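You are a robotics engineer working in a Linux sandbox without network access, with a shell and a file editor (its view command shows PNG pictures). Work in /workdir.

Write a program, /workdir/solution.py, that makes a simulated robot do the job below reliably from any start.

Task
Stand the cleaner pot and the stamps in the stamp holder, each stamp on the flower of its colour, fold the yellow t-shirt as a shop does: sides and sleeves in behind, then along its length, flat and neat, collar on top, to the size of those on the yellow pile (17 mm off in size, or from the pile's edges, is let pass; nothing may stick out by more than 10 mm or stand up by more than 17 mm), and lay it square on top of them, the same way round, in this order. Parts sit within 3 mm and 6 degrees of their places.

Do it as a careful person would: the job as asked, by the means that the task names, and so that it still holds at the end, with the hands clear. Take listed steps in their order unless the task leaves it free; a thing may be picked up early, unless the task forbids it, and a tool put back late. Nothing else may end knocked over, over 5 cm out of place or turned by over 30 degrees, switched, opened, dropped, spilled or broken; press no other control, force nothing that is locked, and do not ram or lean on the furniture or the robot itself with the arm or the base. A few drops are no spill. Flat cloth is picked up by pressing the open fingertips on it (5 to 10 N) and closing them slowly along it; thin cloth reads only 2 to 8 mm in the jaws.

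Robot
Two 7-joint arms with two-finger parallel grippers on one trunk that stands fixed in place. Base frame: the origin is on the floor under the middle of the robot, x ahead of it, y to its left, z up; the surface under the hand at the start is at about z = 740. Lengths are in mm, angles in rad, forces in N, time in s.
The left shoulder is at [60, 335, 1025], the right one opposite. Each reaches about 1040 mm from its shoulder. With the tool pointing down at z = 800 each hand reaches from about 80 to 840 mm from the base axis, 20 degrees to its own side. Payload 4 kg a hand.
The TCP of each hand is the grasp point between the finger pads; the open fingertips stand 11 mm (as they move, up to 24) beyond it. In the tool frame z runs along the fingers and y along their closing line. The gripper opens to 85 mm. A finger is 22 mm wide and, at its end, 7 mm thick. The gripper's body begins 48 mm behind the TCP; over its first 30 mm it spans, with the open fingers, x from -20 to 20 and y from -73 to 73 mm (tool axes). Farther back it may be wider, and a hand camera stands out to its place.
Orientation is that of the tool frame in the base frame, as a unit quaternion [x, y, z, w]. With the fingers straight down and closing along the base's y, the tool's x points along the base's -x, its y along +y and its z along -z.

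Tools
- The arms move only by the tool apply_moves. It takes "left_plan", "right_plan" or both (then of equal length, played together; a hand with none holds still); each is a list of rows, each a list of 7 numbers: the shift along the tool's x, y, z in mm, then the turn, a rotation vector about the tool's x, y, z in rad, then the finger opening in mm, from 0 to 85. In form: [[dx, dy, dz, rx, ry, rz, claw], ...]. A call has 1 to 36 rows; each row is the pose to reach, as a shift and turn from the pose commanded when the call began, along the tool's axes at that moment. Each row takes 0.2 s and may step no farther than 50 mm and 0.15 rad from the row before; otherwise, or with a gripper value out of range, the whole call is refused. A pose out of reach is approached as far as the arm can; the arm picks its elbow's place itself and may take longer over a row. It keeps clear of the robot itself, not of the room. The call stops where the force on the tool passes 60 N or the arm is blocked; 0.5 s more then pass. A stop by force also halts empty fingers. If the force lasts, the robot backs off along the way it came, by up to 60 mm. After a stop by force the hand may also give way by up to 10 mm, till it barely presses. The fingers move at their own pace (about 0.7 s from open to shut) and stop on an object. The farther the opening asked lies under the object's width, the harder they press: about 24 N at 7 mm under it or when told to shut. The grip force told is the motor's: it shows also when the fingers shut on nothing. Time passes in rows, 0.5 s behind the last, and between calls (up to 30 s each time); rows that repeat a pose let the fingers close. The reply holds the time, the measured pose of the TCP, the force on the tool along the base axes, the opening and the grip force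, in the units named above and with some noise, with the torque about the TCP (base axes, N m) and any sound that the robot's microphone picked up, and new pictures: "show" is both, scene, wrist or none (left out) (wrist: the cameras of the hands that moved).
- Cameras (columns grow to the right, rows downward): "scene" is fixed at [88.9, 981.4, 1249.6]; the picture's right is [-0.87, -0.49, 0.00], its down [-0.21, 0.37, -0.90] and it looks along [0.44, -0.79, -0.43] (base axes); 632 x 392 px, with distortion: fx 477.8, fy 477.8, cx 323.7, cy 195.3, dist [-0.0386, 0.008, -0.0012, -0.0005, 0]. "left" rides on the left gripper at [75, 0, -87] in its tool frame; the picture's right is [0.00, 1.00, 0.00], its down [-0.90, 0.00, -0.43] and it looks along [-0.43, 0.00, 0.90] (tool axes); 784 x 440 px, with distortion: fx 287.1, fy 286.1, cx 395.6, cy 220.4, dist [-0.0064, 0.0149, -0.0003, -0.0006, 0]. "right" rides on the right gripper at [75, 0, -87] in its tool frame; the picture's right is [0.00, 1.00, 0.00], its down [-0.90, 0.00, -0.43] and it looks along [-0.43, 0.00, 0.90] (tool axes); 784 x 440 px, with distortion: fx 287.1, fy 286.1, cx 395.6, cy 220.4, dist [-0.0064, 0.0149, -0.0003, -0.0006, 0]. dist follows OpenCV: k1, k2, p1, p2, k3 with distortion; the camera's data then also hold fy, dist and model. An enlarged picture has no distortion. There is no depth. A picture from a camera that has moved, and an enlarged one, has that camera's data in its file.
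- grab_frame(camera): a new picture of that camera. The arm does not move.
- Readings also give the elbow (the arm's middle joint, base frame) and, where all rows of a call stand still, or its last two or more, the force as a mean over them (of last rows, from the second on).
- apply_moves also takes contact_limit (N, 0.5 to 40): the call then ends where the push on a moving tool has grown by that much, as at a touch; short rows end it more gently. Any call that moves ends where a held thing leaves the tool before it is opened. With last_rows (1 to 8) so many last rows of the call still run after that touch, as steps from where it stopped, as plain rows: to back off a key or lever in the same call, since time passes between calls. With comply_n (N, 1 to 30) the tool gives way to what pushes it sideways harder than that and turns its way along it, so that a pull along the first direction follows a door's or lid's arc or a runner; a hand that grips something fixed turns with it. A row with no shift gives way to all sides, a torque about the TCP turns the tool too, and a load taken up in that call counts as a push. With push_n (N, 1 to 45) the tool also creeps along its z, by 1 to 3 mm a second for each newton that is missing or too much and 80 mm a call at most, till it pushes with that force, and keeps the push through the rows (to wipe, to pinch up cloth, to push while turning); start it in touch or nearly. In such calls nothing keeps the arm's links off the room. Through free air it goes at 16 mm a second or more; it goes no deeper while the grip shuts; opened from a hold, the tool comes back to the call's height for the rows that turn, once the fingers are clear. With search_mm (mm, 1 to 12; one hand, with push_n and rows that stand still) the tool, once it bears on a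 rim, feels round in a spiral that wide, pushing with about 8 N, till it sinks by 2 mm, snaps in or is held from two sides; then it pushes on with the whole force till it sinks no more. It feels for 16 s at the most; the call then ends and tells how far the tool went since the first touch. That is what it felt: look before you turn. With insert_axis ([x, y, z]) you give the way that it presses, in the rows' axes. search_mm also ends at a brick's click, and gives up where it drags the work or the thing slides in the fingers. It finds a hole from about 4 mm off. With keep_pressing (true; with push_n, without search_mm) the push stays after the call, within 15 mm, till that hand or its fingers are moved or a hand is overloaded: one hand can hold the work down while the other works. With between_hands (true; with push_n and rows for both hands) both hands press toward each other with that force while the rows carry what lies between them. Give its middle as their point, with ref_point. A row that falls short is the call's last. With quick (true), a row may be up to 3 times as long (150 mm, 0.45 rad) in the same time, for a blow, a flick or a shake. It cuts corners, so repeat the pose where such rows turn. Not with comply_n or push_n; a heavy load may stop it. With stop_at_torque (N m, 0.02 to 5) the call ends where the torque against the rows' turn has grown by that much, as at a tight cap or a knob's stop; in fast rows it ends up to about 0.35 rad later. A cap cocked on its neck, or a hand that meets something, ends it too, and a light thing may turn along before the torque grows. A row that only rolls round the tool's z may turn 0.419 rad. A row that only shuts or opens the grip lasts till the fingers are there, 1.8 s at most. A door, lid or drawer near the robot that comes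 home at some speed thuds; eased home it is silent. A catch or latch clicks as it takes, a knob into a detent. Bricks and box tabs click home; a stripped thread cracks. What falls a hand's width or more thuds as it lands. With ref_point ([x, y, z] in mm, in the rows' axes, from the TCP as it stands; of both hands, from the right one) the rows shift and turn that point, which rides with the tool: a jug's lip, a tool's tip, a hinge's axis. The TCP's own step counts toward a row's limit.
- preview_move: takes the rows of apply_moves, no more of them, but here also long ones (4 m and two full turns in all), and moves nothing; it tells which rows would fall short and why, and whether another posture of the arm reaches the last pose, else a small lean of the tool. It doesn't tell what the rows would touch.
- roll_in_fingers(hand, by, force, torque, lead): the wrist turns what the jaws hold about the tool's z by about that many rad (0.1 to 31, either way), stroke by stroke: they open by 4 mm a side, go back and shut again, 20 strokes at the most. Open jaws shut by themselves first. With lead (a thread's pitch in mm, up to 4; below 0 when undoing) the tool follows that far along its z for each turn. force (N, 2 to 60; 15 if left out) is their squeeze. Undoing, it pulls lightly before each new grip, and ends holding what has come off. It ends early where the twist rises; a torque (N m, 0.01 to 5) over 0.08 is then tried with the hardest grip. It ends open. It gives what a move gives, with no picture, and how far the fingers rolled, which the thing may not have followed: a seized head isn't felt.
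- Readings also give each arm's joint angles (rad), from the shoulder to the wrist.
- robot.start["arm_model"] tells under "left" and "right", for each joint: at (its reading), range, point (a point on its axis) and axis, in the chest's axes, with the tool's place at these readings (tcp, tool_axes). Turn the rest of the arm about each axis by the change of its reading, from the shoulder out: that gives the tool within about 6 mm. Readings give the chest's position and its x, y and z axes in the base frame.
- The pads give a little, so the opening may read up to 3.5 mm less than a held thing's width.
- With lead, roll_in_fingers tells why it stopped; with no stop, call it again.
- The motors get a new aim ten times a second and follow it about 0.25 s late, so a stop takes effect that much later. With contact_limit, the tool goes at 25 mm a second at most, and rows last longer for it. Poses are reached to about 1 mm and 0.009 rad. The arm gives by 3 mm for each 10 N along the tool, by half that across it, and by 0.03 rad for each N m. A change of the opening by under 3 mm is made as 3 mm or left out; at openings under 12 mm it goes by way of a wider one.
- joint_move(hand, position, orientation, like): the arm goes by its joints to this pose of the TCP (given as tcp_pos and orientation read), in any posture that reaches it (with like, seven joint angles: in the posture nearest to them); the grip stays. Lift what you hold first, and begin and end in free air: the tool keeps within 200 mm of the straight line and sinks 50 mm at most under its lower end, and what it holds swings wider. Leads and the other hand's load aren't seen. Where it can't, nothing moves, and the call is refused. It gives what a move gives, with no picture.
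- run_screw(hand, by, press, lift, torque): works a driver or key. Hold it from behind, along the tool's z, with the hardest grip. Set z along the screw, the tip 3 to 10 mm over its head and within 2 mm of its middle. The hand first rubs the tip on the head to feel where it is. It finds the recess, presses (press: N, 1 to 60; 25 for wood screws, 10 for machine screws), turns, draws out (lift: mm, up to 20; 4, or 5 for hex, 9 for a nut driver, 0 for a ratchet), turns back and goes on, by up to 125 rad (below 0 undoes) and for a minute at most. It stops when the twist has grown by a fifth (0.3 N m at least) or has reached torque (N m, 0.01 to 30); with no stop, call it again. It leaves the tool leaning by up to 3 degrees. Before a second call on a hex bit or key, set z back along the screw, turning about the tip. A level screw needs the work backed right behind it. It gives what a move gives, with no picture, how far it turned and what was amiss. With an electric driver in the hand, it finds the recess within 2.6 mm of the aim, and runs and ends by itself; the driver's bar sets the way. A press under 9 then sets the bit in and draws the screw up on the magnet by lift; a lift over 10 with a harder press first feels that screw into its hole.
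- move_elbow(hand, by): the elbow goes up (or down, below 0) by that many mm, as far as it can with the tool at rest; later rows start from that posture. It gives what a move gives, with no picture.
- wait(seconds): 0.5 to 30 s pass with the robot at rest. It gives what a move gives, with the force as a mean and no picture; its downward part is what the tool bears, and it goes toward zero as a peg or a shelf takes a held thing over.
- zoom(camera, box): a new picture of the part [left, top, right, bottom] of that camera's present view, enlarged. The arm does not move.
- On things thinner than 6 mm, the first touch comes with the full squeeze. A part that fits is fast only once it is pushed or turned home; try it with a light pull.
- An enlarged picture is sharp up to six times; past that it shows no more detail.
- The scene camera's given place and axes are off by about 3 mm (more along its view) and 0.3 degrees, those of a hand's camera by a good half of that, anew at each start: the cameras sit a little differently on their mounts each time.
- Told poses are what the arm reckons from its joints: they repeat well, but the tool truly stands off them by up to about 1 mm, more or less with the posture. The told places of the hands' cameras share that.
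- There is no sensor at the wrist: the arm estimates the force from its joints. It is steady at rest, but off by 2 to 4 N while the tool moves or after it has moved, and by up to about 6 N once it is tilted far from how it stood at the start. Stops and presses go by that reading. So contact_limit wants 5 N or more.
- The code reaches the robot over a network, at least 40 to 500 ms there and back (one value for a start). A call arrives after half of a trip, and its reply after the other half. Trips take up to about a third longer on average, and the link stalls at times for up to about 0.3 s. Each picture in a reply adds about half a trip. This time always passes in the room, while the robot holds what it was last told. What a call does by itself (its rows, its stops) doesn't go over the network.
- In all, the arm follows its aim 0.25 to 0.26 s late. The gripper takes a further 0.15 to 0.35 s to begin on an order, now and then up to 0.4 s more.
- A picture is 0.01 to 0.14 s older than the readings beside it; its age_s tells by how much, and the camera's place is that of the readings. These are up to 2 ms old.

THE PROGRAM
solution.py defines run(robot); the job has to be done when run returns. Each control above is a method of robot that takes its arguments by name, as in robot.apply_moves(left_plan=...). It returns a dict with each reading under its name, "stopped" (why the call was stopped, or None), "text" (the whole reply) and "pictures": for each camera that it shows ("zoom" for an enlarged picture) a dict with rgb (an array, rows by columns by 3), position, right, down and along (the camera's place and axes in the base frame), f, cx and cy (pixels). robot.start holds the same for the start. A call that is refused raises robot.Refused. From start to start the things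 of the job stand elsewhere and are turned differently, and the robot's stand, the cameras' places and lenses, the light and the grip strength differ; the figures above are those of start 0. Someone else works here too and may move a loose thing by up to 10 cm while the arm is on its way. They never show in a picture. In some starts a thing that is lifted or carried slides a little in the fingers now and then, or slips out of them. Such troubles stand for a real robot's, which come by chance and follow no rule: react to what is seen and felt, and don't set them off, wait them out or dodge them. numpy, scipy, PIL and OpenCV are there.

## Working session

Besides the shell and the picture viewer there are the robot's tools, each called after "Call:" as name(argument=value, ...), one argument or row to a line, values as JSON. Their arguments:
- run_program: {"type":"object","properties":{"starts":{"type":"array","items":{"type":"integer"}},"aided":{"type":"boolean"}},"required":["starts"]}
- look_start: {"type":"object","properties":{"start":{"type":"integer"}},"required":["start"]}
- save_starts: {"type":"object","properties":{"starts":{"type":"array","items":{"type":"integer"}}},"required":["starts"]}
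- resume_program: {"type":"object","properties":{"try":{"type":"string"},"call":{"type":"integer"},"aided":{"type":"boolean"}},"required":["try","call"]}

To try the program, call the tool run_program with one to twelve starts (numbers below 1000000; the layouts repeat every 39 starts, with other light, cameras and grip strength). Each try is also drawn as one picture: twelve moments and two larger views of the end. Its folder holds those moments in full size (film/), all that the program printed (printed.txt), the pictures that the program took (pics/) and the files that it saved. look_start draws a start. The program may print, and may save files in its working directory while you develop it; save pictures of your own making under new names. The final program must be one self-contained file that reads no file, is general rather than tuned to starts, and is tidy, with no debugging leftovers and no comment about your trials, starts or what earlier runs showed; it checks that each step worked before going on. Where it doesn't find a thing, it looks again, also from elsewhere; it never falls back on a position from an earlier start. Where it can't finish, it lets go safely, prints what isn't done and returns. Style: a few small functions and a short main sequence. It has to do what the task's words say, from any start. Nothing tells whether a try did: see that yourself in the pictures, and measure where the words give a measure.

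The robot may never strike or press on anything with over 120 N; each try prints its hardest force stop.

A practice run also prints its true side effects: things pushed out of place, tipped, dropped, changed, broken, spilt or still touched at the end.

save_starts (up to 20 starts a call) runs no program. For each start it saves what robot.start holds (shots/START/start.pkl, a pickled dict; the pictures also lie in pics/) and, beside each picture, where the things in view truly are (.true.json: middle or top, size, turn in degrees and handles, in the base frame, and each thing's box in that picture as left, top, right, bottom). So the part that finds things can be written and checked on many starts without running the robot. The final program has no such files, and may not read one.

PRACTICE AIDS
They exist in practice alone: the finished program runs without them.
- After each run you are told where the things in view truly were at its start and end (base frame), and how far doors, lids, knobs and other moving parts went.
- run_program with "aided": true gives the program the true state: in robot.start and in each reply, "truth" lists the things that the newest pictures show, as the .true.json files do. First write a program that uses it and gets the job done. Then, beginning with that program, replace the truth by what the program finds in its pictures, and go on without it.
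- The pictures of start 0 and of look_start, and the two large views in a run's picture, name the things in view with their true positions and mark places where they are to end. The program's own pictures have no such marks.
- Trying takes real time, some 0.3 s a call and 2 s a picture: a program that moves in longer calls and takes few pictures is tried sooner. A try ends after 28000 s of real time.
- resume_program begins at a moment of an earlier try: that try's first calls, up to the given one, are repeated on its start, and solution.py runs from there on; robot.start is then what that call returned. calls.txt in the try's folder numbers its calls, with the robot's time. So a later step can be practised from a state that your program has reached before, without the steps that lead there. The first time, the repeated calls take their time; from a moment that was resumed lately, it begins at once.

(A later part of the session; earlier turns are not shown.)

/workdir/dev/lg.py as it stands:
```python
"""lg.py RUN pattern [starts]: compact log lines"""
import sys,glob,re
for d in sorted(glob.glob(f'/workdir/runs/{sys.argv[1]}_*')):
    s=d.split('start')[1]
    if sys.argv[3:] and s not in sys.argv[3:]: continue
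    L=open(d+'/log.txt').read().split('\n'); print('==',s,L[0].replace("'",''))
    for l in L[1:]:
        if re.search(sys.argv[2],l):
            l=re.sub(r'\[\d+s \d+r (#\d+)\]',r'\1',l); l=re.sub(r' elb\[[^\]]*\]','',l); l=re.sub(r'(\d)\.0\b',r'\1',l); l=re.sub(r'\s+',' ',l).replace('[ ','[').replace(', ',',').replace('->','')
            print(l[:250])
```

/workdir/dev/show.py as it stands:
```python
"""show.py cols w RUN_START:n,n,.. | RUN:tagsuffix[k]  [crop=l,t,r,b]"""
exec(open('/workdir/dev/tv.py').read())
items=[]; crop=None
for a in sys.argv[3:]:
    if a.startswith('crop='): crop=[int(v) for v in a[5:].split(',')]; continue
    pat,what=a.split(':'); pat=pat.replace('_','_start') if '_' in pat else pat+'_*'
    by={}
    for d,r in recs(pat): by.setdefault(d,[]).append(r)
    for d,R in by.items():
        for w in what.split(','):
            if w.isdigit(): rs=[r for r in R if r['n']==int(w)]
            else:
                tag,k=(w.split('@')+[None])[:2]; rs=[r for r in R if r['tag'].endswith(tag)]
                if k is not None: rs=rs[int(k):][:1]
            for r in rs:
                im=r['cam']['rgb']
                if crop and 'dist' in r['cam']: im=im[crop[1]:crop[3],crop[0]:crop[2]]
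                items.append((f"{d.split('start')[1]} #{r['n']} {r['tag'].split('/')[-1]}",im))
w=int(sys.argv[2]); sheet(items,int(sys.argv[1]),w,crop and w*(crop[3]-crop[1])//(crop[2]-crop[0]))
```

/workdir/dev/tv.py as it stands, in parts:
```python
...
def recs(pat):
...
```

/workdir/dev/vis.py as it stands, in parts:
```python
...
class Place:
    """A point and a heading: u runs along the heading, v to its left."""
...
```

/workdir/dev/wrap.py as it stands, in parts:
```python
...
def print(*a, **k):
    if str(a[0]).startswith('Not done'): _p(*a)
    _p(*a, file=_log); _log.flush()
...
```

View /workdir/viz/s.png

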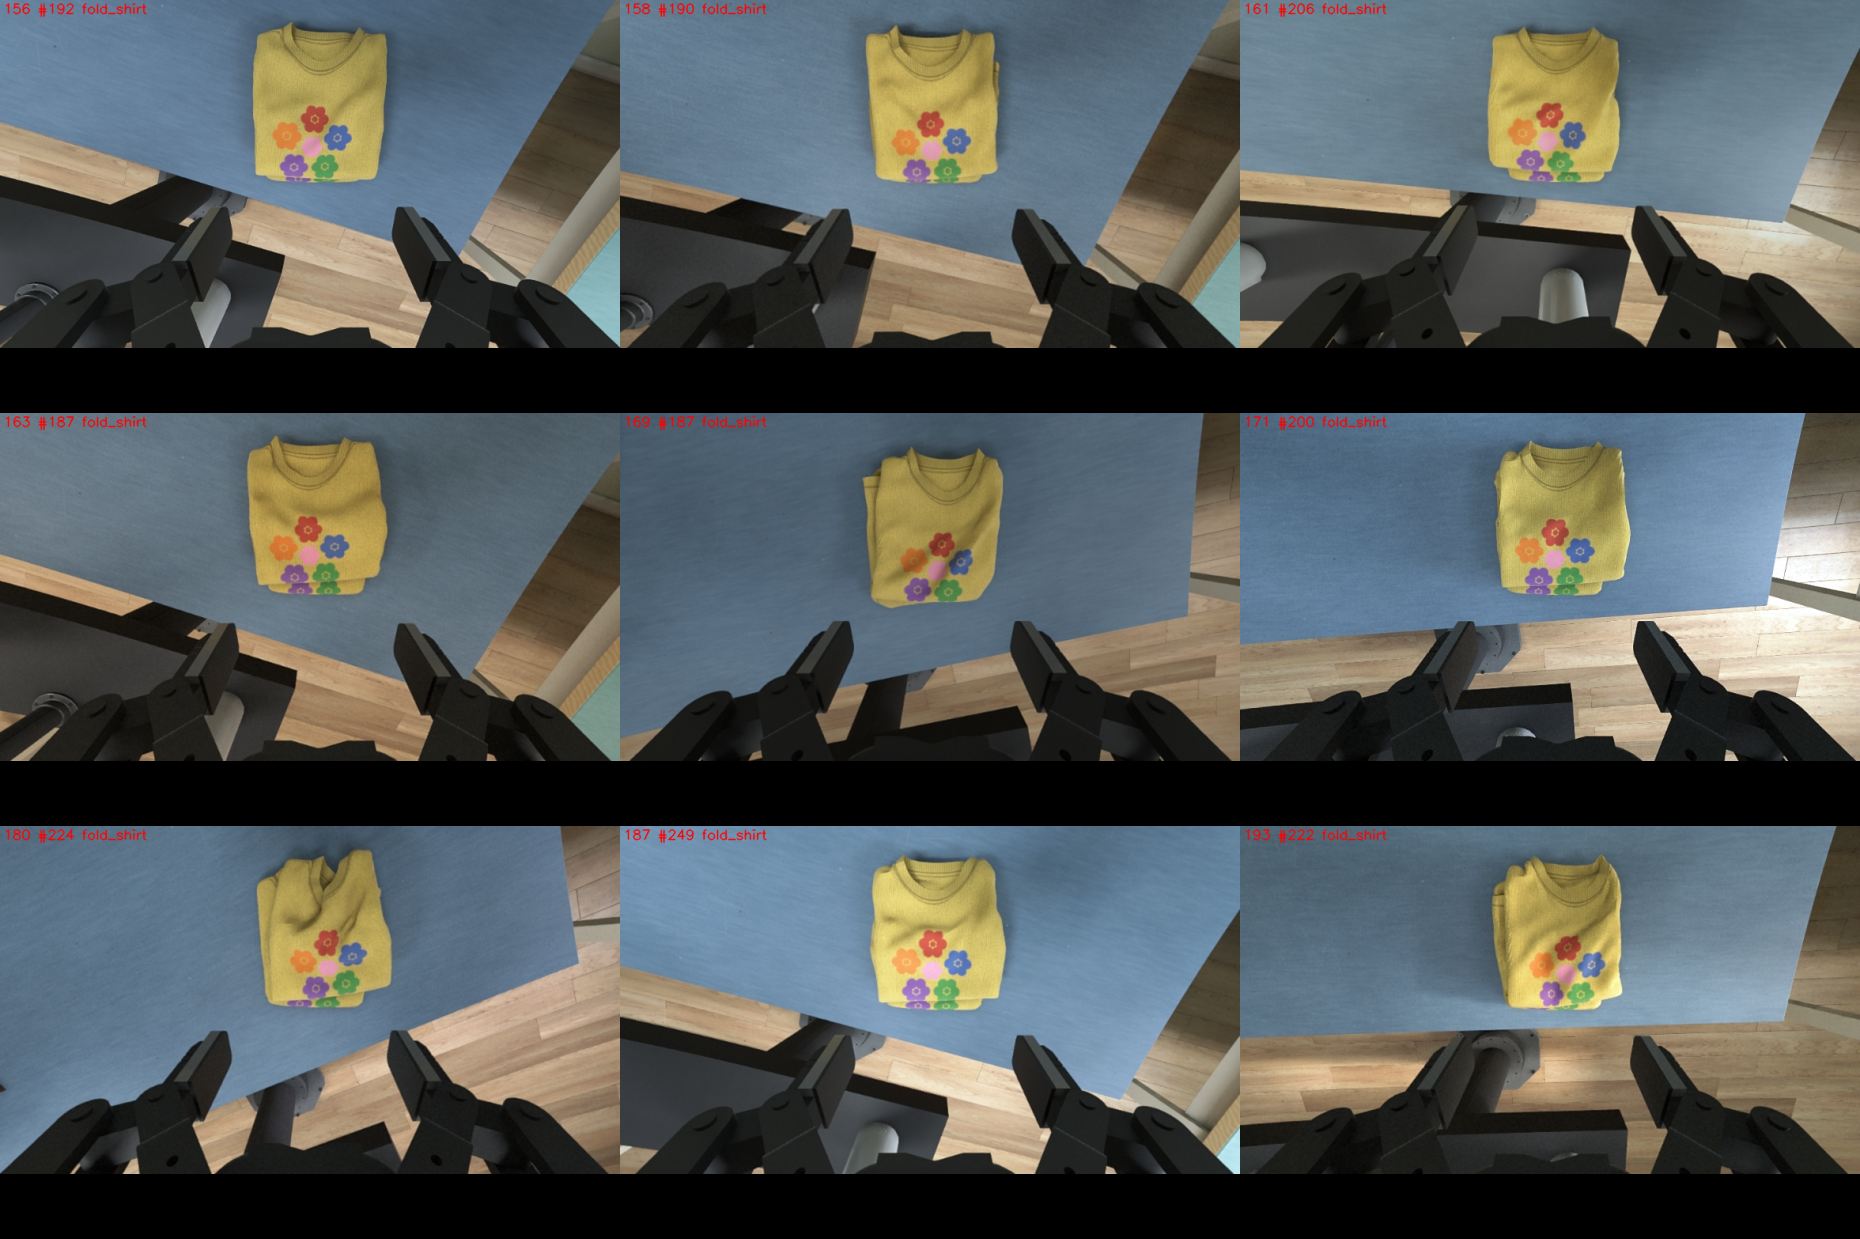

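```bash
cd /workdir && python3 dev/show.py 3 620 018:snap@-1; python3 dev/lg.py 018 'holds.*(4[048]|52|60)\. ?\]|measure' | grep -v "90\. 40" | grep -A3 "^==\|18[01]\.. 40\|17[89]\.. 40\|180\. 40" | grep -v '^--' | grep -v "P([0-9.]*,[0-9.]*,740,-[0-9.]*) area\|254\|36\. *\]" | cut -c1-215
```

```text
== 156 layout 0 {wipe2: 12, wipe: 20, wipe4: 20, roll3: 4, lean3: 14, lean4: 40, spread: 3, inset4: 24}
#174 holds  True r aim[0. 4. 179.9 40. ] got[0.3 19. 0.5] w3.6 l aim[14. 4. 179.9 40. ] got[2.5 16.8 2.9] w5.9
#179 measure  Cloth P(481.9,16.4,740,91.6) area 37199 u 0..224 v 15:-97..98 56:-96..96 97:-96..95 138:-95..96 179:-95..94 ends -74:-0..222 0:45..216 74:3..219 [770]
#182 holds  True l aim[11.8 8.3 271.6 60. ] got[7.7 -2. 1.6] w8.8 r aim[-12.4 13.7 271.6 60. ] got[-4.5 2.8 3.6] w8.8
== 158 layout 2 {wipe2: 12, wipe: 20, wipe4: 8, roll3: 7, lean3: 14, lean4: 40, spread: 3, inset4: 20}
#171 holds  True r aim[-0.1 7. 181.2 40. ] got[1. 19.9 0.5] w4.7 l aim[13.9 7.3 181.2 40. ] got[2.5 18.1 1.6] w3.9
#176 measure  Cloth P(477.2,-18.2,740,90.3) area 35855 u 0..219 v 15:-94..97 55:-94..94 94:-95..93 134:-95..93 174:-93..96 ends -74:-1..213 0:42..209 74:2..213 [770]
#179 holds  True l aim[12. 8.1 270.3 52. ] got[6.5 -0.7 2.1] w8.1 r aim[-12.1 10.9 270.3 52. ] got[-4.9 3.7 2.6] w7.5
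== 161 layout 5 {wipe2: 12, wipe: 20, wipe4: 8, roll3: 4, lean3: 14, lean4: 25, spread: 3, inset4: 24}
#187 holds  True r aim[0. 4. 179.4 40. ] got[2. 19.5 0.4] w4.4 l aim[14.1 3.9 179.4 40. ] got[3.5 16. 2.3] w4.4
#192 measure  Cloth P(483.2,131.8,740,91.9) area 35061 u -0..223 v 15:-95..97 56:-97..96 96:-96..95 137:-96..95 178:-95..96 ends -74:-1..214 0:45..217 74:7..217 [772]
 !! #195 apply_moves fold_shirt/stack/stack stopped in row 13 (left hand): the held thing left the tool; the commanded pose is now the measured one [] [285.1,240.1,1369.1] [378.1,-67,1106.9] [399.8,287.6,766.7] [550
#196 holds  True l aim[8.5 14.3 271.9 60. ] got[2.1 -2.1 3.5] w8.4 r aim[-3.8 22.9 271.9 60. ] got[-5.9 8.1 6.2] w7.2
== 163 layout 7 {wipe2: 12, wipe: 20, wipe4: 20, roll3: 7, lean3: 14, lean4: 12, spread: 3, inset4: 24}
#168 holds  True r aim[-0. 7. 180.4 40. ] got[1.7 21.2 0. ] w3.1 l aim[14. 7.1 180.4 40. ] got[2.9 17.4 2.2] w4.1
#173 measure  Cloth P(479.1,11,740,90.6) area 37236 u -0..230 v 15:-96..100 57:-97..96 100:-98..95 142:-95..95 185:-93..95 ends -74:-1..215 0:46..217 74:8..223 [771]
 !! #176 apply_moves fold_shirt/stack/stack stopped in row 22 (right hand): the held thing left the tool; the commanded pose is now the measured one [] [236.2,155.9,1365.1] [427.8,-139,1097.9] [405.1,180.2,769.4] [5
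#177 holds  True l aim[11.9 8.1 270.6 60. ] got[8. -0.5 3.1] w7.7 r aim[-12.2 13.9 270.6 60. ] got[-6.3 5.8 5.6] w6.7
== 168 layout 12 {wipe2: 12, wipe: 20, wipe4: 20, roll3: 7, lean3: 14, lean4: 12, spread: 3, inset4: 20}
== 169 layout 13 {wipe2: 12, wipe: 20, wipe4: 20, roll3: 4, lean3: 8, lean4: 25, spread: 3, inset4: 20}
#168 holds  True r aim[-0. 4. 180.1 40. ] got[0.9 19.7 -0.1] w3.6 l aim[8. 4. 180.1 40. ] got[2.7 16.6 1.6] w3.6
#173 measure  Cloth P(492.4,69,740,94.7) area 36363 u 0..218 v 15:-96..97 55:-96..96 94:-96..96 133:-97..97 173:-95..95 ends -74:1..214 0:63..209 74:2..198 [777]
#176 holds  True l aim[11.1 11.9 274.7 52. ] got[8.5 -1. 2.8] w8 r aim[-4.1 13.7 274.7 52. ] got[-5.9 4.6 4.7] w7.2
== 171 layout 15 {wipe2: 12, wipe: 20, wipe4: 8, roll3: 4, lean3: 8, lean4: 12, spread: 3, inset4: 20}
#168 holds  True r aim[0. 4. 179.8 40. ] got[0.8 19.6 0.6] w6 l aim[8. 4. 179.8 40. ] got[1.4 19.5 2.1] w4.8
#173 measure  Cloth P(491.3,1.1,740,90.8) area 37026 u -0..221 v 15:-96..100 55:-97..96 95:-96..95 136:-96..96 176:-97..99 ends -74:-1..213 0:40..217 74:3..214 [773]
#176 holds  False l aim[11.9 8.2 270.8 52. ] got[0.3 -0.5 1.4] w1.2 r aim[-9.2 10.9 270.8 52. ] got[-1.9 3.6 3.3] w8.8
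#180 measure  Cloth P(501,8.7,740,89) area 37217 u -0..220 v 15:-97..100 55:-97..96 95:-96..95 135:-94..95 175:-94..95 ends -74:-0..214 0:40..217 74:3..213 [776]
== 179 layout 23 {wipe2: 12, wipe: 20, wipe4: 20, roll3: 7, lean3: 8, lean4: 25, spread: 3, inset4: 24}
== 180 layout 24 {wipe2: 12, wipe: 20, wipe4: 8, roll3: 7, lean3: 8, lean4: 12, spread: 3, inset4: 24}
#202 holds  True r aim[-0. 7. 180. 40.] got[1.7 20.3 0.6] w6.5 l aim[9. 7. 180. 40.] got[2.4 18.4 1.3] w5.1
#207 measure  Cloth P(542.6,-13.7,740,91.1) area 41479 u -0..228 v 15:-96..99 57:-94..94 99:-93..92 141:-91..92 183:-90..92 ends -74:-2..220 0:-1..221 74:3..220 [771]
 !! #210 apply_moves fold_shirt/stack/stack stopped in row 19 (left hand): the held thing left the tool; the commanded pose is now the measured one [] [280.9,193.9,1356.1] [440,-164,1095.9] [472.4,147,768.1] [605.7,
#211 holds  True l aim[12. 0.2 271.1 60. ] got[10.6 -2.9 3.1] w7.2 r aim[-6.3 13.9 271.1 60. ] got[-8.9 6.8 6. ] w9.7
== 183 layout 27 {wipe2: 12, wipe: 20, wipe4: 8, roll3: 7, lean3: 14, lean4: 40, spread: 3, inset4: 20}
== 187 layout 31 {wipe2: 12, wipe: 20, wipe4: 8, roll3: 4, lean3: 14, lean4: 25, spread: 3, inset4: 20}
#224 holds  True r aim[0. 4. 180. 40.] got[3. 20.3 0.5] w3.6 l aim[14. 4. 180. 40.] got[1.7 16. 3.2] w3.6
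#229 measure  Cloth P(480.3,77.8,740,90.7) area 40030 u 0..220 v 15:-93..97 55:-95..94 95:-96..93 135:-94..93 175:-90..95 ends -74:-0..215 0:-0..213 74:9..217 [787]
#232 holds  False l aim[8.9 11.1 270.7 52. ] got[9. -1.3 2.8] w8.8 r aim[-3.2 14. 270.7 52. ] got[-7.3 6.6 6.6] w4.4
#236 measure  Cloth P(483.2,78.6,740,90.1) area 36766 u 0..224 v 15:-93..96 56:-94..94 97:-96..93 138:-92..94 179:-89..90 ends -74:1..220 0:-1..217 74:7..217 [786]
== 193 layout 37 {wipe2: 12, wipe: 20, wipe4: 20, roll3: 4, lean3: 14, lean4: 40, spread: 3, inset4: 24}
#202 holds  True r aim[-0.1 4. 181.2 40. ] got[1.5 19.3 0.5] w3.6 l aim[13.9 4.3 181.2 40. ] got[2.1 17.2 2.2] w4
#207 measure  Cloth P(539.8,99.6,740,93.8) area 34105 u -0..222 v 15:-92..93 55:-90..90 96:-91..90 137:-92..92 177:-94..93 ends -74:-1..214 0:71..212 74:7..203 [784]
 !! #210 apply_moves fold_shirt/stack/stack stopped in row 20 (left hand): the held thing left the tool; the commanded pose is now the measured one [] [285.1,214.1,1361] [408,-110.9,1112.9] [465.1,256.7,768.7] [590.
#211 holds  True l aim[11.4 8.8 273.8 60. ] got[13.8 0.4 3.6] w6.8 r aim[1.5 23.1 273.8 60. ] got[-9.8 7.7 9.4] w7.6
```

View /workdir/viz/s.png

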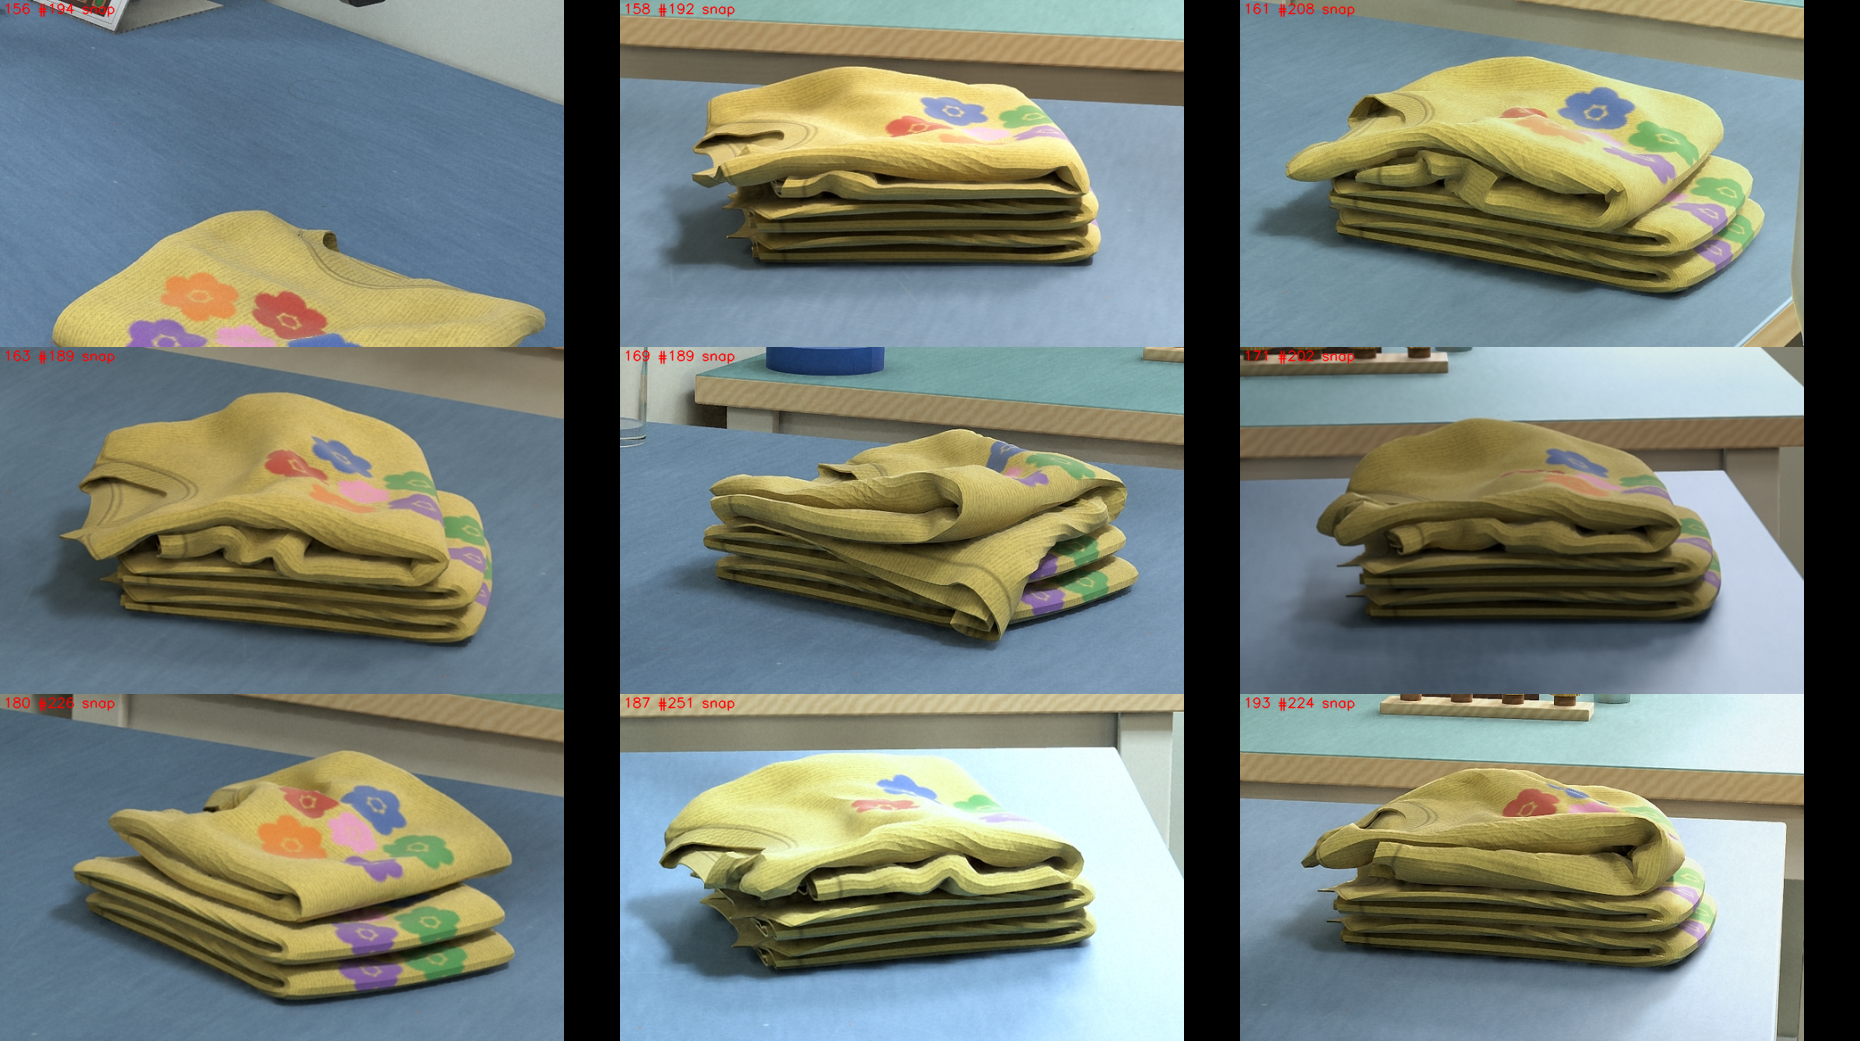

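```bash
cd /workdir && cat dev/tv.py | head -20; python3 - <<'E'
exec(open('/workdir/dev/tv.py').read())
for d,r in recs('018_start156'):
    if r['n']>=165 and r['truth']:
        print(r['n'],r['tag'],[t for t in r['truth'] if t['name'].startswith('yellow')])
E
python3 dev/lg.py 018 'measure|follow' 156 158 163| cut -c1-240; python3 dev/show.py 3 620 018_156:171,179 018_158:168,176 018_193:207  018_187:229
```

```text
import sys,glob,pickle,time,numpy as np,cv2,os
sys.path.insert(0,'/workdir/dev'); os.chdir('/tmp')
exec(''.join(open(f'/workdir/dev/{f}.py').read() for f in ('lib','vis','task1','task2')))
np.set_printoptions(precision=1,suppress=True,linewidth=200)
def load_rec(d):
    R=[]
    with open(d+'/rec.pkl','rb') as f:
        while True:
            try: x=pickle.load(f)
            except EOFError: return R
            R+=x if isinstance(x,list) else [x]
def recs(pat):
    for d in sorted(glob.glob('/workdir/runs/'+pat)):
        if not os.path.exists(d+'/rec.pkl'): continue
        gain={}
        for i,r in enumerate(load_rec(d)):
            c=r['cam']
            if 'gain' not in c and r['tag']!='snap':
                hand=r['hand']='right' if i==1 or r['tag'] in('pot','pot held','down','strip','final') else 'left'
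                gain.setdefault(hand,white_balance(c['rgb'])); c['gain']=exposed(c['rgb'],gain[hand]); c['claw']=85 if r['tag'] in ('survey','holder','end','down','strip','packet','final') else 45
171 fold_shirt/measure [{'name': 'yellow t-shirt', 'centre': [478.0, -33.0, 747.0], 'corners': [[565.0, -222.0, 747.0], [568.0, 199.0, 744.0], [382.0, 194.0, 745.0], [399.0, -226.0, 749.0]], 'top_z': 773.0, 'own_corners': [[454.0, 193.0, 751.0], [520.0, 198.0, 752.0], [441.0, -132.0, 762.0], [533.0, -155.0, 746.0]], 'lies_open': 0.55, 'neck': [480.0, -230.0, 742.0]}]
179 fold_shirt/measure [{'name': 'yellow t-shirt', 'centre': [478.0, 119.0, 751.0], 'corners': [[574.0, 17.0, 751.0], [560.0, 230.0, 756.0], [386.0, 231.0, 742.0], [384.0, 16.0, 756.0]], 'top_z': 770.0, 'own_corners': [[452.0, 196.0, 747.0], [524.0, 201.0, 749.0], [440.0, 135.0, 749.0], [531.0, 169.0, 755.0]], 'lies_open': 0.3, 'neck': [479.0, 236.0, 742.0]}]
184 snap [{'name': 'yellow t-shirt', 'centre': [367.0, -471.0, 928.0], 'corners': [[449.0, -516.0, 1021.0], [398.0, -373.0, 1019.0], [302.0, -393.0, 856.0], [348.0, -573.0, 865.0]], 'top_z': 1032.0, 'own_corners': [[406.0, -427.0, 972.0], [429.0, -505.0, 979.0], [368.0, -438.0, 933.0], [398.0, -514.0, 968.0]], 'lies_open': 0.15, 'neck': [441.0, -453.0, 996.0]}]
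186 snap [{'name': 'yellow t-shirt', 'centre': [494.0, -430.0, 796.0], 'corners': [[615.0, -478.0, 822.0], [571.0, -319.0, 820.0], [374.0, -366.0, 795.0], [427.0, -549.0, 788.0]], 'top_z': 833.0, 'own_corners': [[554.0, -378.0, 788.0], [583.0, -454.0, 788.0], [500.0, -395.0, 789.0], [550.0, -465.0, 792.0]], 'lies_open': 0.26, 'neck': [602.0, -401.0, 788.0]}]
187 fold_shirt/stack/stack [{'name': 'yellow t-shirt', 'centre': [494.0, -430.0, 796.0], 'corners': [[615.0, -478.0, 822.0], [570.0, -319.0, 820.0], [374.0, -366.0, 795.0], [427.0, -549.0, 788.0]], 'top_z': 833.0, 'own_corners': [[554.0, -378.0, 788.0], [583.0, -454.0, 788.0], [500.0, -395.0, 789.0], [550.0, -465.0, 792.0]], 'lies_open': 0.26, 'neck': [602.0, -401.0, 789.0]}]
188 fold_shirt/stack/stack [{'name': 'yellow t-shirt', 'centre': [494.0, -430.0, 796.0], 'corners': [[615.0, -478.0, 822.0], [570.0, -319.0, 820.0], [374.0, -366.0, 795.0], [427.0, -549.0, 788.0]], 'top_z': 833.0, 'own_corners': [[554.0, -378.0, 788.0], [583.0, -454.0, 788.0], [500.0, -395.0, 789.0], [550.0, -465.0, 792.0]], 'lies_open': 0.26, 'neck': [602.0, -401.0, 789.0]}]
192 fold_shirt [{'name': 'yellow t-shirt', 'centre': [495.0, -431.0, 794.0], 'corners': [[629.0, -484.0, 792.0], [573.0, -312.0, 782.0], [374.0, -366.0, 795.0], [426.0, -549.0, 785.0]], 'top_z': 818.0, 'own_corners': [[555.0, -379.0, 788.0], [583.0, -453.0, 788.0], [500.0, -395.0, 789.0], [551.0, -465.0, 795.0]], 'lies_open': 0.29, 'neck': [608.0, -402.0, 778.0]}]
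194 snap [{'name': 'yellow t-shirt', 'centre': [495.0, -431.0, 794.0], 'corners': [[629.0, -484.0, 792.0], [573.0, -312.0, 782.0], [374.0, -366.0, 795.0], [426.0, -549.0, 785.0]], 'top_z': 818.0, 'own_corners': [[555.0, -379.0, 788.0], [583.0, -453.0, 788.0], [500.0, -395.0, 789.0], [551.0, -465.0, 795.0]], 'lies_open': 0.29, 'neck': [608.0, -402.0, 778.0]}]
== 156 layout 0 {wipe2: 12, wipe: 20, wipe4: 20, roll3: 4, lean3: 14, lean4: 40, spread: 3, inset4: 24}
#159 follow  True l[390.6 159.8 751.3 10.9 3.9 89.8] w2.9 r[389.6 -206.8 751.9 10.8 -9.5 90.1] w2.9
#163 measure  Cloth P(480,190,740,-90) area 114657 u -5..425 v 10:-99..154 102:-97..155 195:-97..155 288:-96..225 380:-98..173 ends -74:-3..421 0:-3..420 74:-6..416 [762]
#167 follow  True l[526. 183.3 748.7 18.8 6.6 89.9] w2.9 r[456.3 -133.3 754.9 21. -9.8 254.1] w2.3
#171 measure  Cloth P(479.7,199.1,740,-90.1) area 81015 u -1..434 v 14:-97..93 108:-93..95 202:-94..94 295:-93..94 389:-94..91 ends -74:4..429 0:4..426 74:-4..427 [773]
#175 follow  True l[410.4 210.4 759.2 12. 6.2 179.9] w3.6 r[551. 206.8 757.4 0.5 4.6 180. ] w3.6
#179 measure  Cloth P(481.9,16.4,740,91.6) area 37199 u 0..224 v 15:-97..98 56:-96..96 97:-96..95 138:-95..96 179:-95..94 ends -74:-0..222 0:45..216 74:3..219 [770]
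#183 follow  True l[365.4 -395.7 975.7 44.7 -9.1 198. ] w7.2 r[410.5 -520.3 982.7 33.8 26.3 199.3] w7.6
#185 follow  True l[520.7 -342.8 798.2 17.5 -12. 198.6] w7.2 r[570.6 -469.8 797.3 7. 17.4 198.1] w7.6
== 158 layout 2 {wipe2: 12, wipe: 20, wipe4: 8, roll3: 7, lean3: 14, lean4: 40, spread: 3, inset4: 20}
#156 follow  True l[389.7 130.1 751.7 14. 5.4 90. ] w3.1 r[389.8 -234. 752.5 9.2 -8. 89.7] w3.1
#160 measure  Cloth P(480,162.4,740,-90) area 116423 u -2..431 v 13:-104..152 106:-99..153 200:-99..153 293:-96..227 386:-100..172 ends -74:-3..431 0:-1..425 74:-3..423 [761]
#164 follow  True l[519.3 152. 748.2 20.6 7.8 89.8] w2.1 r[455.3 -163.8 754.7 18.5 -9.4 254.5] w2.1
#168 measure  Cloth P(471.9,170.1,740,-88.8) area 80290 u -2..438 v 13:-95..89 108:-92..94 203:-91..94 298:-90..92 393:-93..88 ends -74:1..432 0:2..429 74:-6..430 [770]
#172 follow  True l[402.8 178.4 757.2 14.8 8.3 180.9] w3.9 r[544.5 177.1 756.1 -0.3 6.5 181. ] w4.4
#176 measure  Cloth P(477.2,-18.2,740,90.3) area 35855 u 0..219 v 15:-94..97 55:-94..94 94:-95..93 134:-95..93 174:-93..96 ends -74:-1..213 0:42..209 74:2..213 [770]
#181 follow  True l[375.2 -468.8 991.4 49.9 -22.8 195.1] w6.8 r[414.6 -606.6 996.6 35. 24.1 195.5] w6.5
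#183 follow  True l[540.5 -423. 799.8 25. -24.9 195.8] w6.8 r[582. -559.7 797.7 7.8 16.9 195.4] w6.5
== 163 layout 7 {wipe2: 12, wipe: 20, wipe4: 20, roll3: 7, lean3: 14, lean4: 12, spread: 3, inset4: 24}
#153 follow  True l[386.8 164. 752.9 9.9 3.7 89.6] w4.1 r[389.4 -200.2 752.9 11.9 -9.6 89.9] w2.9
#157 measure  Cloth P(480,194.7,740,-90) area 114227 u -2..429 v 13:-104..149 106:-99..151 198:-100..151 291:-98..224 384:-99..167 ends -74:1..426 0:0..423 74:-2..417 [759]
#161 follow  True l[522.6 184.9 747.9 17.7 7.4 89.8] w2.9 r[455.9 -126.8 754.2 21. -10.2 254. ] w1.9
#165 measure  Cloth P(475.1,199.3,740,-89.6) area 81113 u -2..433 v 13:-97..94 107:-94..95 201:-94..96 295:-93..94 388:-95..92 ends -74:3..426 0:4..426 74:-5..422 [772]
#169 follow  True l[405.2 210.1 757.9 12.8 8.7 180.6] w3.6 r[548.9 204.1 756.4 -0.1 6.8 180.3] w3.1
#173 measure  Cloth P(479.1,11,740,90.6) area 37236 u -0..230 v 15:-96..100 57:-97..96 100:-98..95 142:-95..95 185:-93..95 ends -74:-1..215 0:46..217 74:8..223 [771]
 !! #176 apply_moves fold_shirt/stack/stack stopped in row 22 (right hand): the held thing left the tool; the commanded pose is now the measured one [] [236.2,155.9,1365.1] [427.8,-139,1097.9] [405.1,180.2,769.4] [547.2,184,771.3]
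#178 follow  True l[361.7 -364.3 988.3 17. -13. 199.4] w6.7 r[407.2 -488.2 994.2 6.6 17.7 199.7] w6.5
#180 follow  True l[523.5 -305.8 799. 15.9 -9.6 199.1] w6.7 r[575. -430.5 796.4 6.5 17.6 199.2] w6.7
```

View /workdir/viz/s.png

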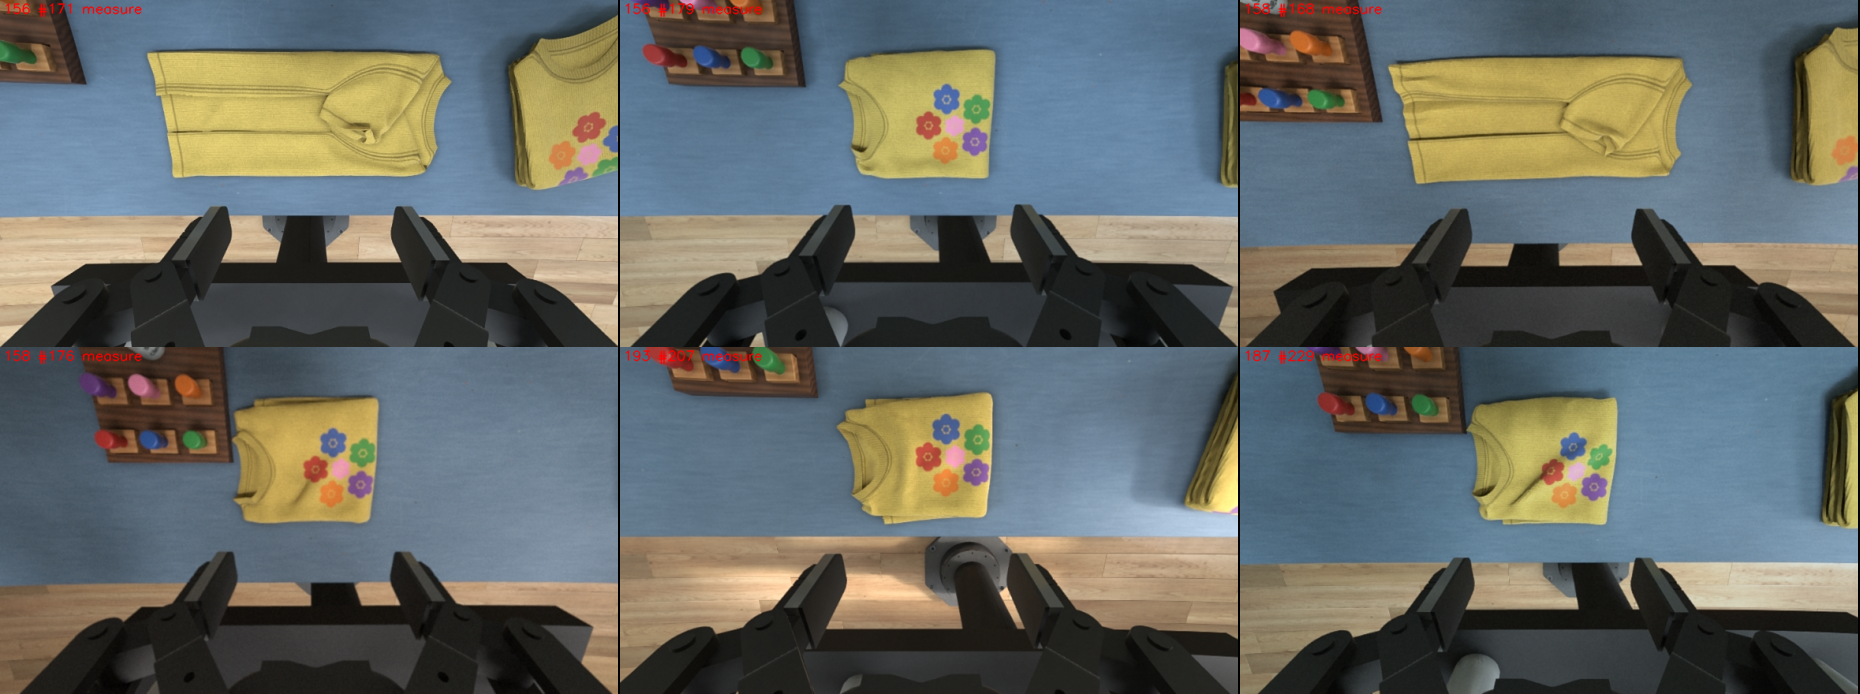

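```bash
cd /workdir && cat > dev/sk.py <<'E'
"""sk.py RUN: truth of the shirt at each measure/snap, in the strip's or pile's axes"""
exec(open('/workdir/dev/tv.py').read())
np.set_printoptions(precision=0)
last=None
for d,r in recs(sys.argv[1]+'_*'):
    if d!=last: print('==',d.split('start')[1]); last=d; prev=None
    t=next((t for t in r['truth'] or [] if t['name'].startswith('yellow')),None)
    if not t or t['lies_open']>0.6 or not r['tag'].endswith(tuple(sys.argv[2:])): continue
    p=next((t for t in r['truth'] if t['name'].startswith('folded')),None)
    if t['top_z']>800 and p: P_=Place(p['centre'],p['yaw']+90); f=P_.local
    else: f=lambda x:np.array(x)[...,:2]
    s=f"corners {f(t['corners']).ravel()} own {f(t['own_corners']).ravel()} neck {f(t['neck'])} top {t['top_z']:.0f}".replace('.','')
    if s!=prev: print(r['n'],' '.join(s.split())); prev=s
E
python3 dev/sk.py 018 measure | head -60; python3 dev/lg.py 018 'follow' 193 169 161 | grep " 1[78][0-9]\.*[0-9]*\] w" | cut -c1-200
```

```text
== 156
171 corners [ 565 -222 568 199 382 194 399 -226] own [ 454 193 520 198 441 -132 533 -155] neck [ 480 -230] top 773
179 corners [574 17 560 230 386 231 384 16] own [452 196 524 201 440 135 531 169] neck [479 236] top 770
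== 158
168 corners [ 565 -255 558 170 377 162 390 -253] own [ 447 165 513 163 436 -161 541 -179] neck [ 477 -260] top 770
176 corners [570 -17 549 197 381 193 383 -17] own [447 166 520 164 424 97 530 129] neck [464 197] top 770
== 161
184 corners [ 559 -106 566 315 380 309 390 -108] own [450 307 522 313 436 -10 529 -37] neck [ 475 -115] top 773
192 corners [572 130 554 341 390 347 382 135] own [448 308 522 314 441 241 528 284] neck [475 350] top 772
== 163
165 corners [ 564 -218 565 203 378 196 390 -223] own [ 449 197 520 201 445 -129 536 -149] neck [ 480 -229] top 772
173 corners [569 9 555 225 384 231 378 18] own [449 191 523 194 449 124 530 165] neck [472 231] top 771
== 168
209 corners [ 619 -318 621 109 446 107 463 -314] own [ 503 106 565 104 505 -225 594 -225] neck [ 544 -319] top 775
== 169
165 corners [ 572 -188 576 240 395 230 415 -188] own [ 442 233 528 238 443 -90 539 -102] neck [ 495 -191] top 765
173 corners [583 78 568 277 408 271 396 67] own [439 248 530 260 438 179 541 197] neck [496 280] top 777
== 171
165 corners [ 575 -231 586 189 390 185 404 -235] own [ 459 186 544 188 462 -143 549 -162] neck [ 492 -241] top 772
173 corners [582 2 574 210 410 217 393 7] own [460 187 542 191 461 108 550 146] neck [492 222] top 773
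180 corners [590 213 431 226 403 18 591 7] own [479 193 558 194 474 116 564 150] neck [511 230] top 776
187 corners [600 215 443 230 410 24 598 7] own [491 197 571 195 483 121 573 151] neck [525 233] top 777
== 179
165 corners [ 670 -303 671 120 492 113 512 -300] own [ 563 113 627 118 583 -212 642 -233] neck [ 597 -309] top 773
== 180
199 corners [ 630 -261 630 162 448 160 468 -256] own [ 503 161 567 156 493 -171 596 -177] neck [ 546 -265] top 765
207 corners [635 -12 623 206 454 203 446 -10] own [504 166 569 165 488 114 591 135] neck [542 211] top 771
== 183
171 corners [ 583 -303 577 116 393 108 408 -310] own [ 464 111 532 113 464 -221 548 -237] neck [ 489 -314] top 768
== 187
221 corners [ 534 -181 570 263 384 258 400 -160] own [456 258 519 261 443 -73 534 -93] neck [ 484 -166] top 786
229 corners [567 90 564 280 394 291 383 85] own [455 257 519 259 448 181 532 233] neck [485 295] top 787
236 corners [569 91 564 290 401 294 387 85] own [462 257 527 259 452 185 536 234] neck [495 299] top 786
== 193
199 corners [ 618 -153 616 280 440 267 471 -152] own [501 267 573 277 510 -53 593 -64] neck [ 552 -153] top 774
207 corners [630 103 605 316 457 303 444 108] own [498 270 566 283 487 191 587 240] neck [536 314] top 784
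#188 follow  True l[406.7 325.6 758. 6.7 5. 179.7] w3.6 r[550.9 320.3 757.2 8.6 16. 179.5] w4
#197 follow  True l[297. -217.5 978. 25.4 -12. 185.4] w7.2 r[310.7 -352.7 986.9 24. 16.5 185.3] w6.4
#199 follow  True l[458.9 -200.3 800.4 13.4 -13.1 185.3] w7.6 r[482. -339.6 797.7 10.3 15.4 185.6] w6.8
#169 follow  True l[412. 243.2 759.2 9.7 7. 180.2] w3.6 r[555.9 247.3 757.2 3.4 8.5 180. ] w3.6
#203 follow  True l[458.4 272.1 760.1 12.3 7.6 181. ] w4 r[599.1 289.2 756.8 10.6 16.5 181.3] w3.6
#213 follow  True l[456. -247.9 984.5 39.4 -15.3 178.5] w6.4 r[453.8 -367.8 993.2 40.5 13.2 178.4] w6.8
#215 follow  True l[617.8 -250.7 799.2 11.7 -14.6 178.7] w6.4 r[623.2 -372.8 797.4 12.2 13.6 178.3] w6.8
```

```bash
cd /workdir && python3 dev/show.py 4 470 018:measure@1 crop=170,30,610,270; python3 dev/lg.py 018 'holds.*36\. ?\]' | cut -c1-150 | grep -v ==
```

```text
#166 holds  True l aim[0. 0. 90. 36.] got[-17.1 -1.4 2. ] w3.2 r aim[0. 0. 254. 36.] got[-16.3 4.8 2.1] w2.3
#163 holds  True l aim[0. 0. 90. 36.] got[-16.3 -0.3 2.2] w2.3 r aim[0. 0. 254. 36.] got[-15.6 5.5 2.2] w3.1
#179 holds  True l aim[0. 0. 90. 36.] got[-14.1 -0.5 2.2] w2.8 r aim[0.8 2.9 254. 36. ] got[-15.2 4.3 2.5] w2.8
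#160 holds  True l aim[0. 0. 90. 36.] got[-15.6 -0.9 2.3] w3.1 r aim[0. 0. 254. 36.] got[-14.8 4.8 1.8] w1.9
#204 holds  True l aim[0. 0. 90. 36.] got[-15. -0.4 2.6] w2.6 r aim[1.9 6.7 254. 36. ] got[-14.6 4.2 3.1] w2.3
#160 holds  True l aim[0. 0. 90. 36.] got[-16. 0.7 2.3] w2.1 r aim[0. 0. 254. 36.] got[-15.7 4.5 1.8] w3.2
#160 holds  True l aim[0. 0. 90. 36.] got[-16.4 0.2 2.6] w2.7 r aim[0. 0. 254. 36.] got[-15.7 5.4 2.3] w2.7
#160 holds  True l aim[-0. -8. 90. 36.] got[-16.7 -1.1 3.1] w2.7 r aim[11. 38.5 254. 36. ] got[-14.8 3.1 8.1] w2.3
#194 holds  True l aim[0. 0. 90. 36.] got[-15.2 -0.9 2.2] w3.2 r aim[2.8 9.6 254. 36. ] got[-15.6 5.5 3.1] w3.6
#166 holds  True l aim[0. 0. 90. 36.] got[-15.7 -0.1 2.4] w2.8 r aim[0. 0. 254. 36.] got[-15.8 4. 3. ] w2.8
#216 holds  True l aim[0. 0. 90. 36.] got[-16. -0.7 2.4] w2.8 r aim[0. 0. 254. 36.] got[-14.9 6. 2.9] w2.8
#194 holds  True l aim[0. 0. 90. 36.] got[-15.2 -0.2 2.5] w3.6 r aim[5.2 18.3 254. 36. ] got[-15. 4.2 5.8] w2.8
```

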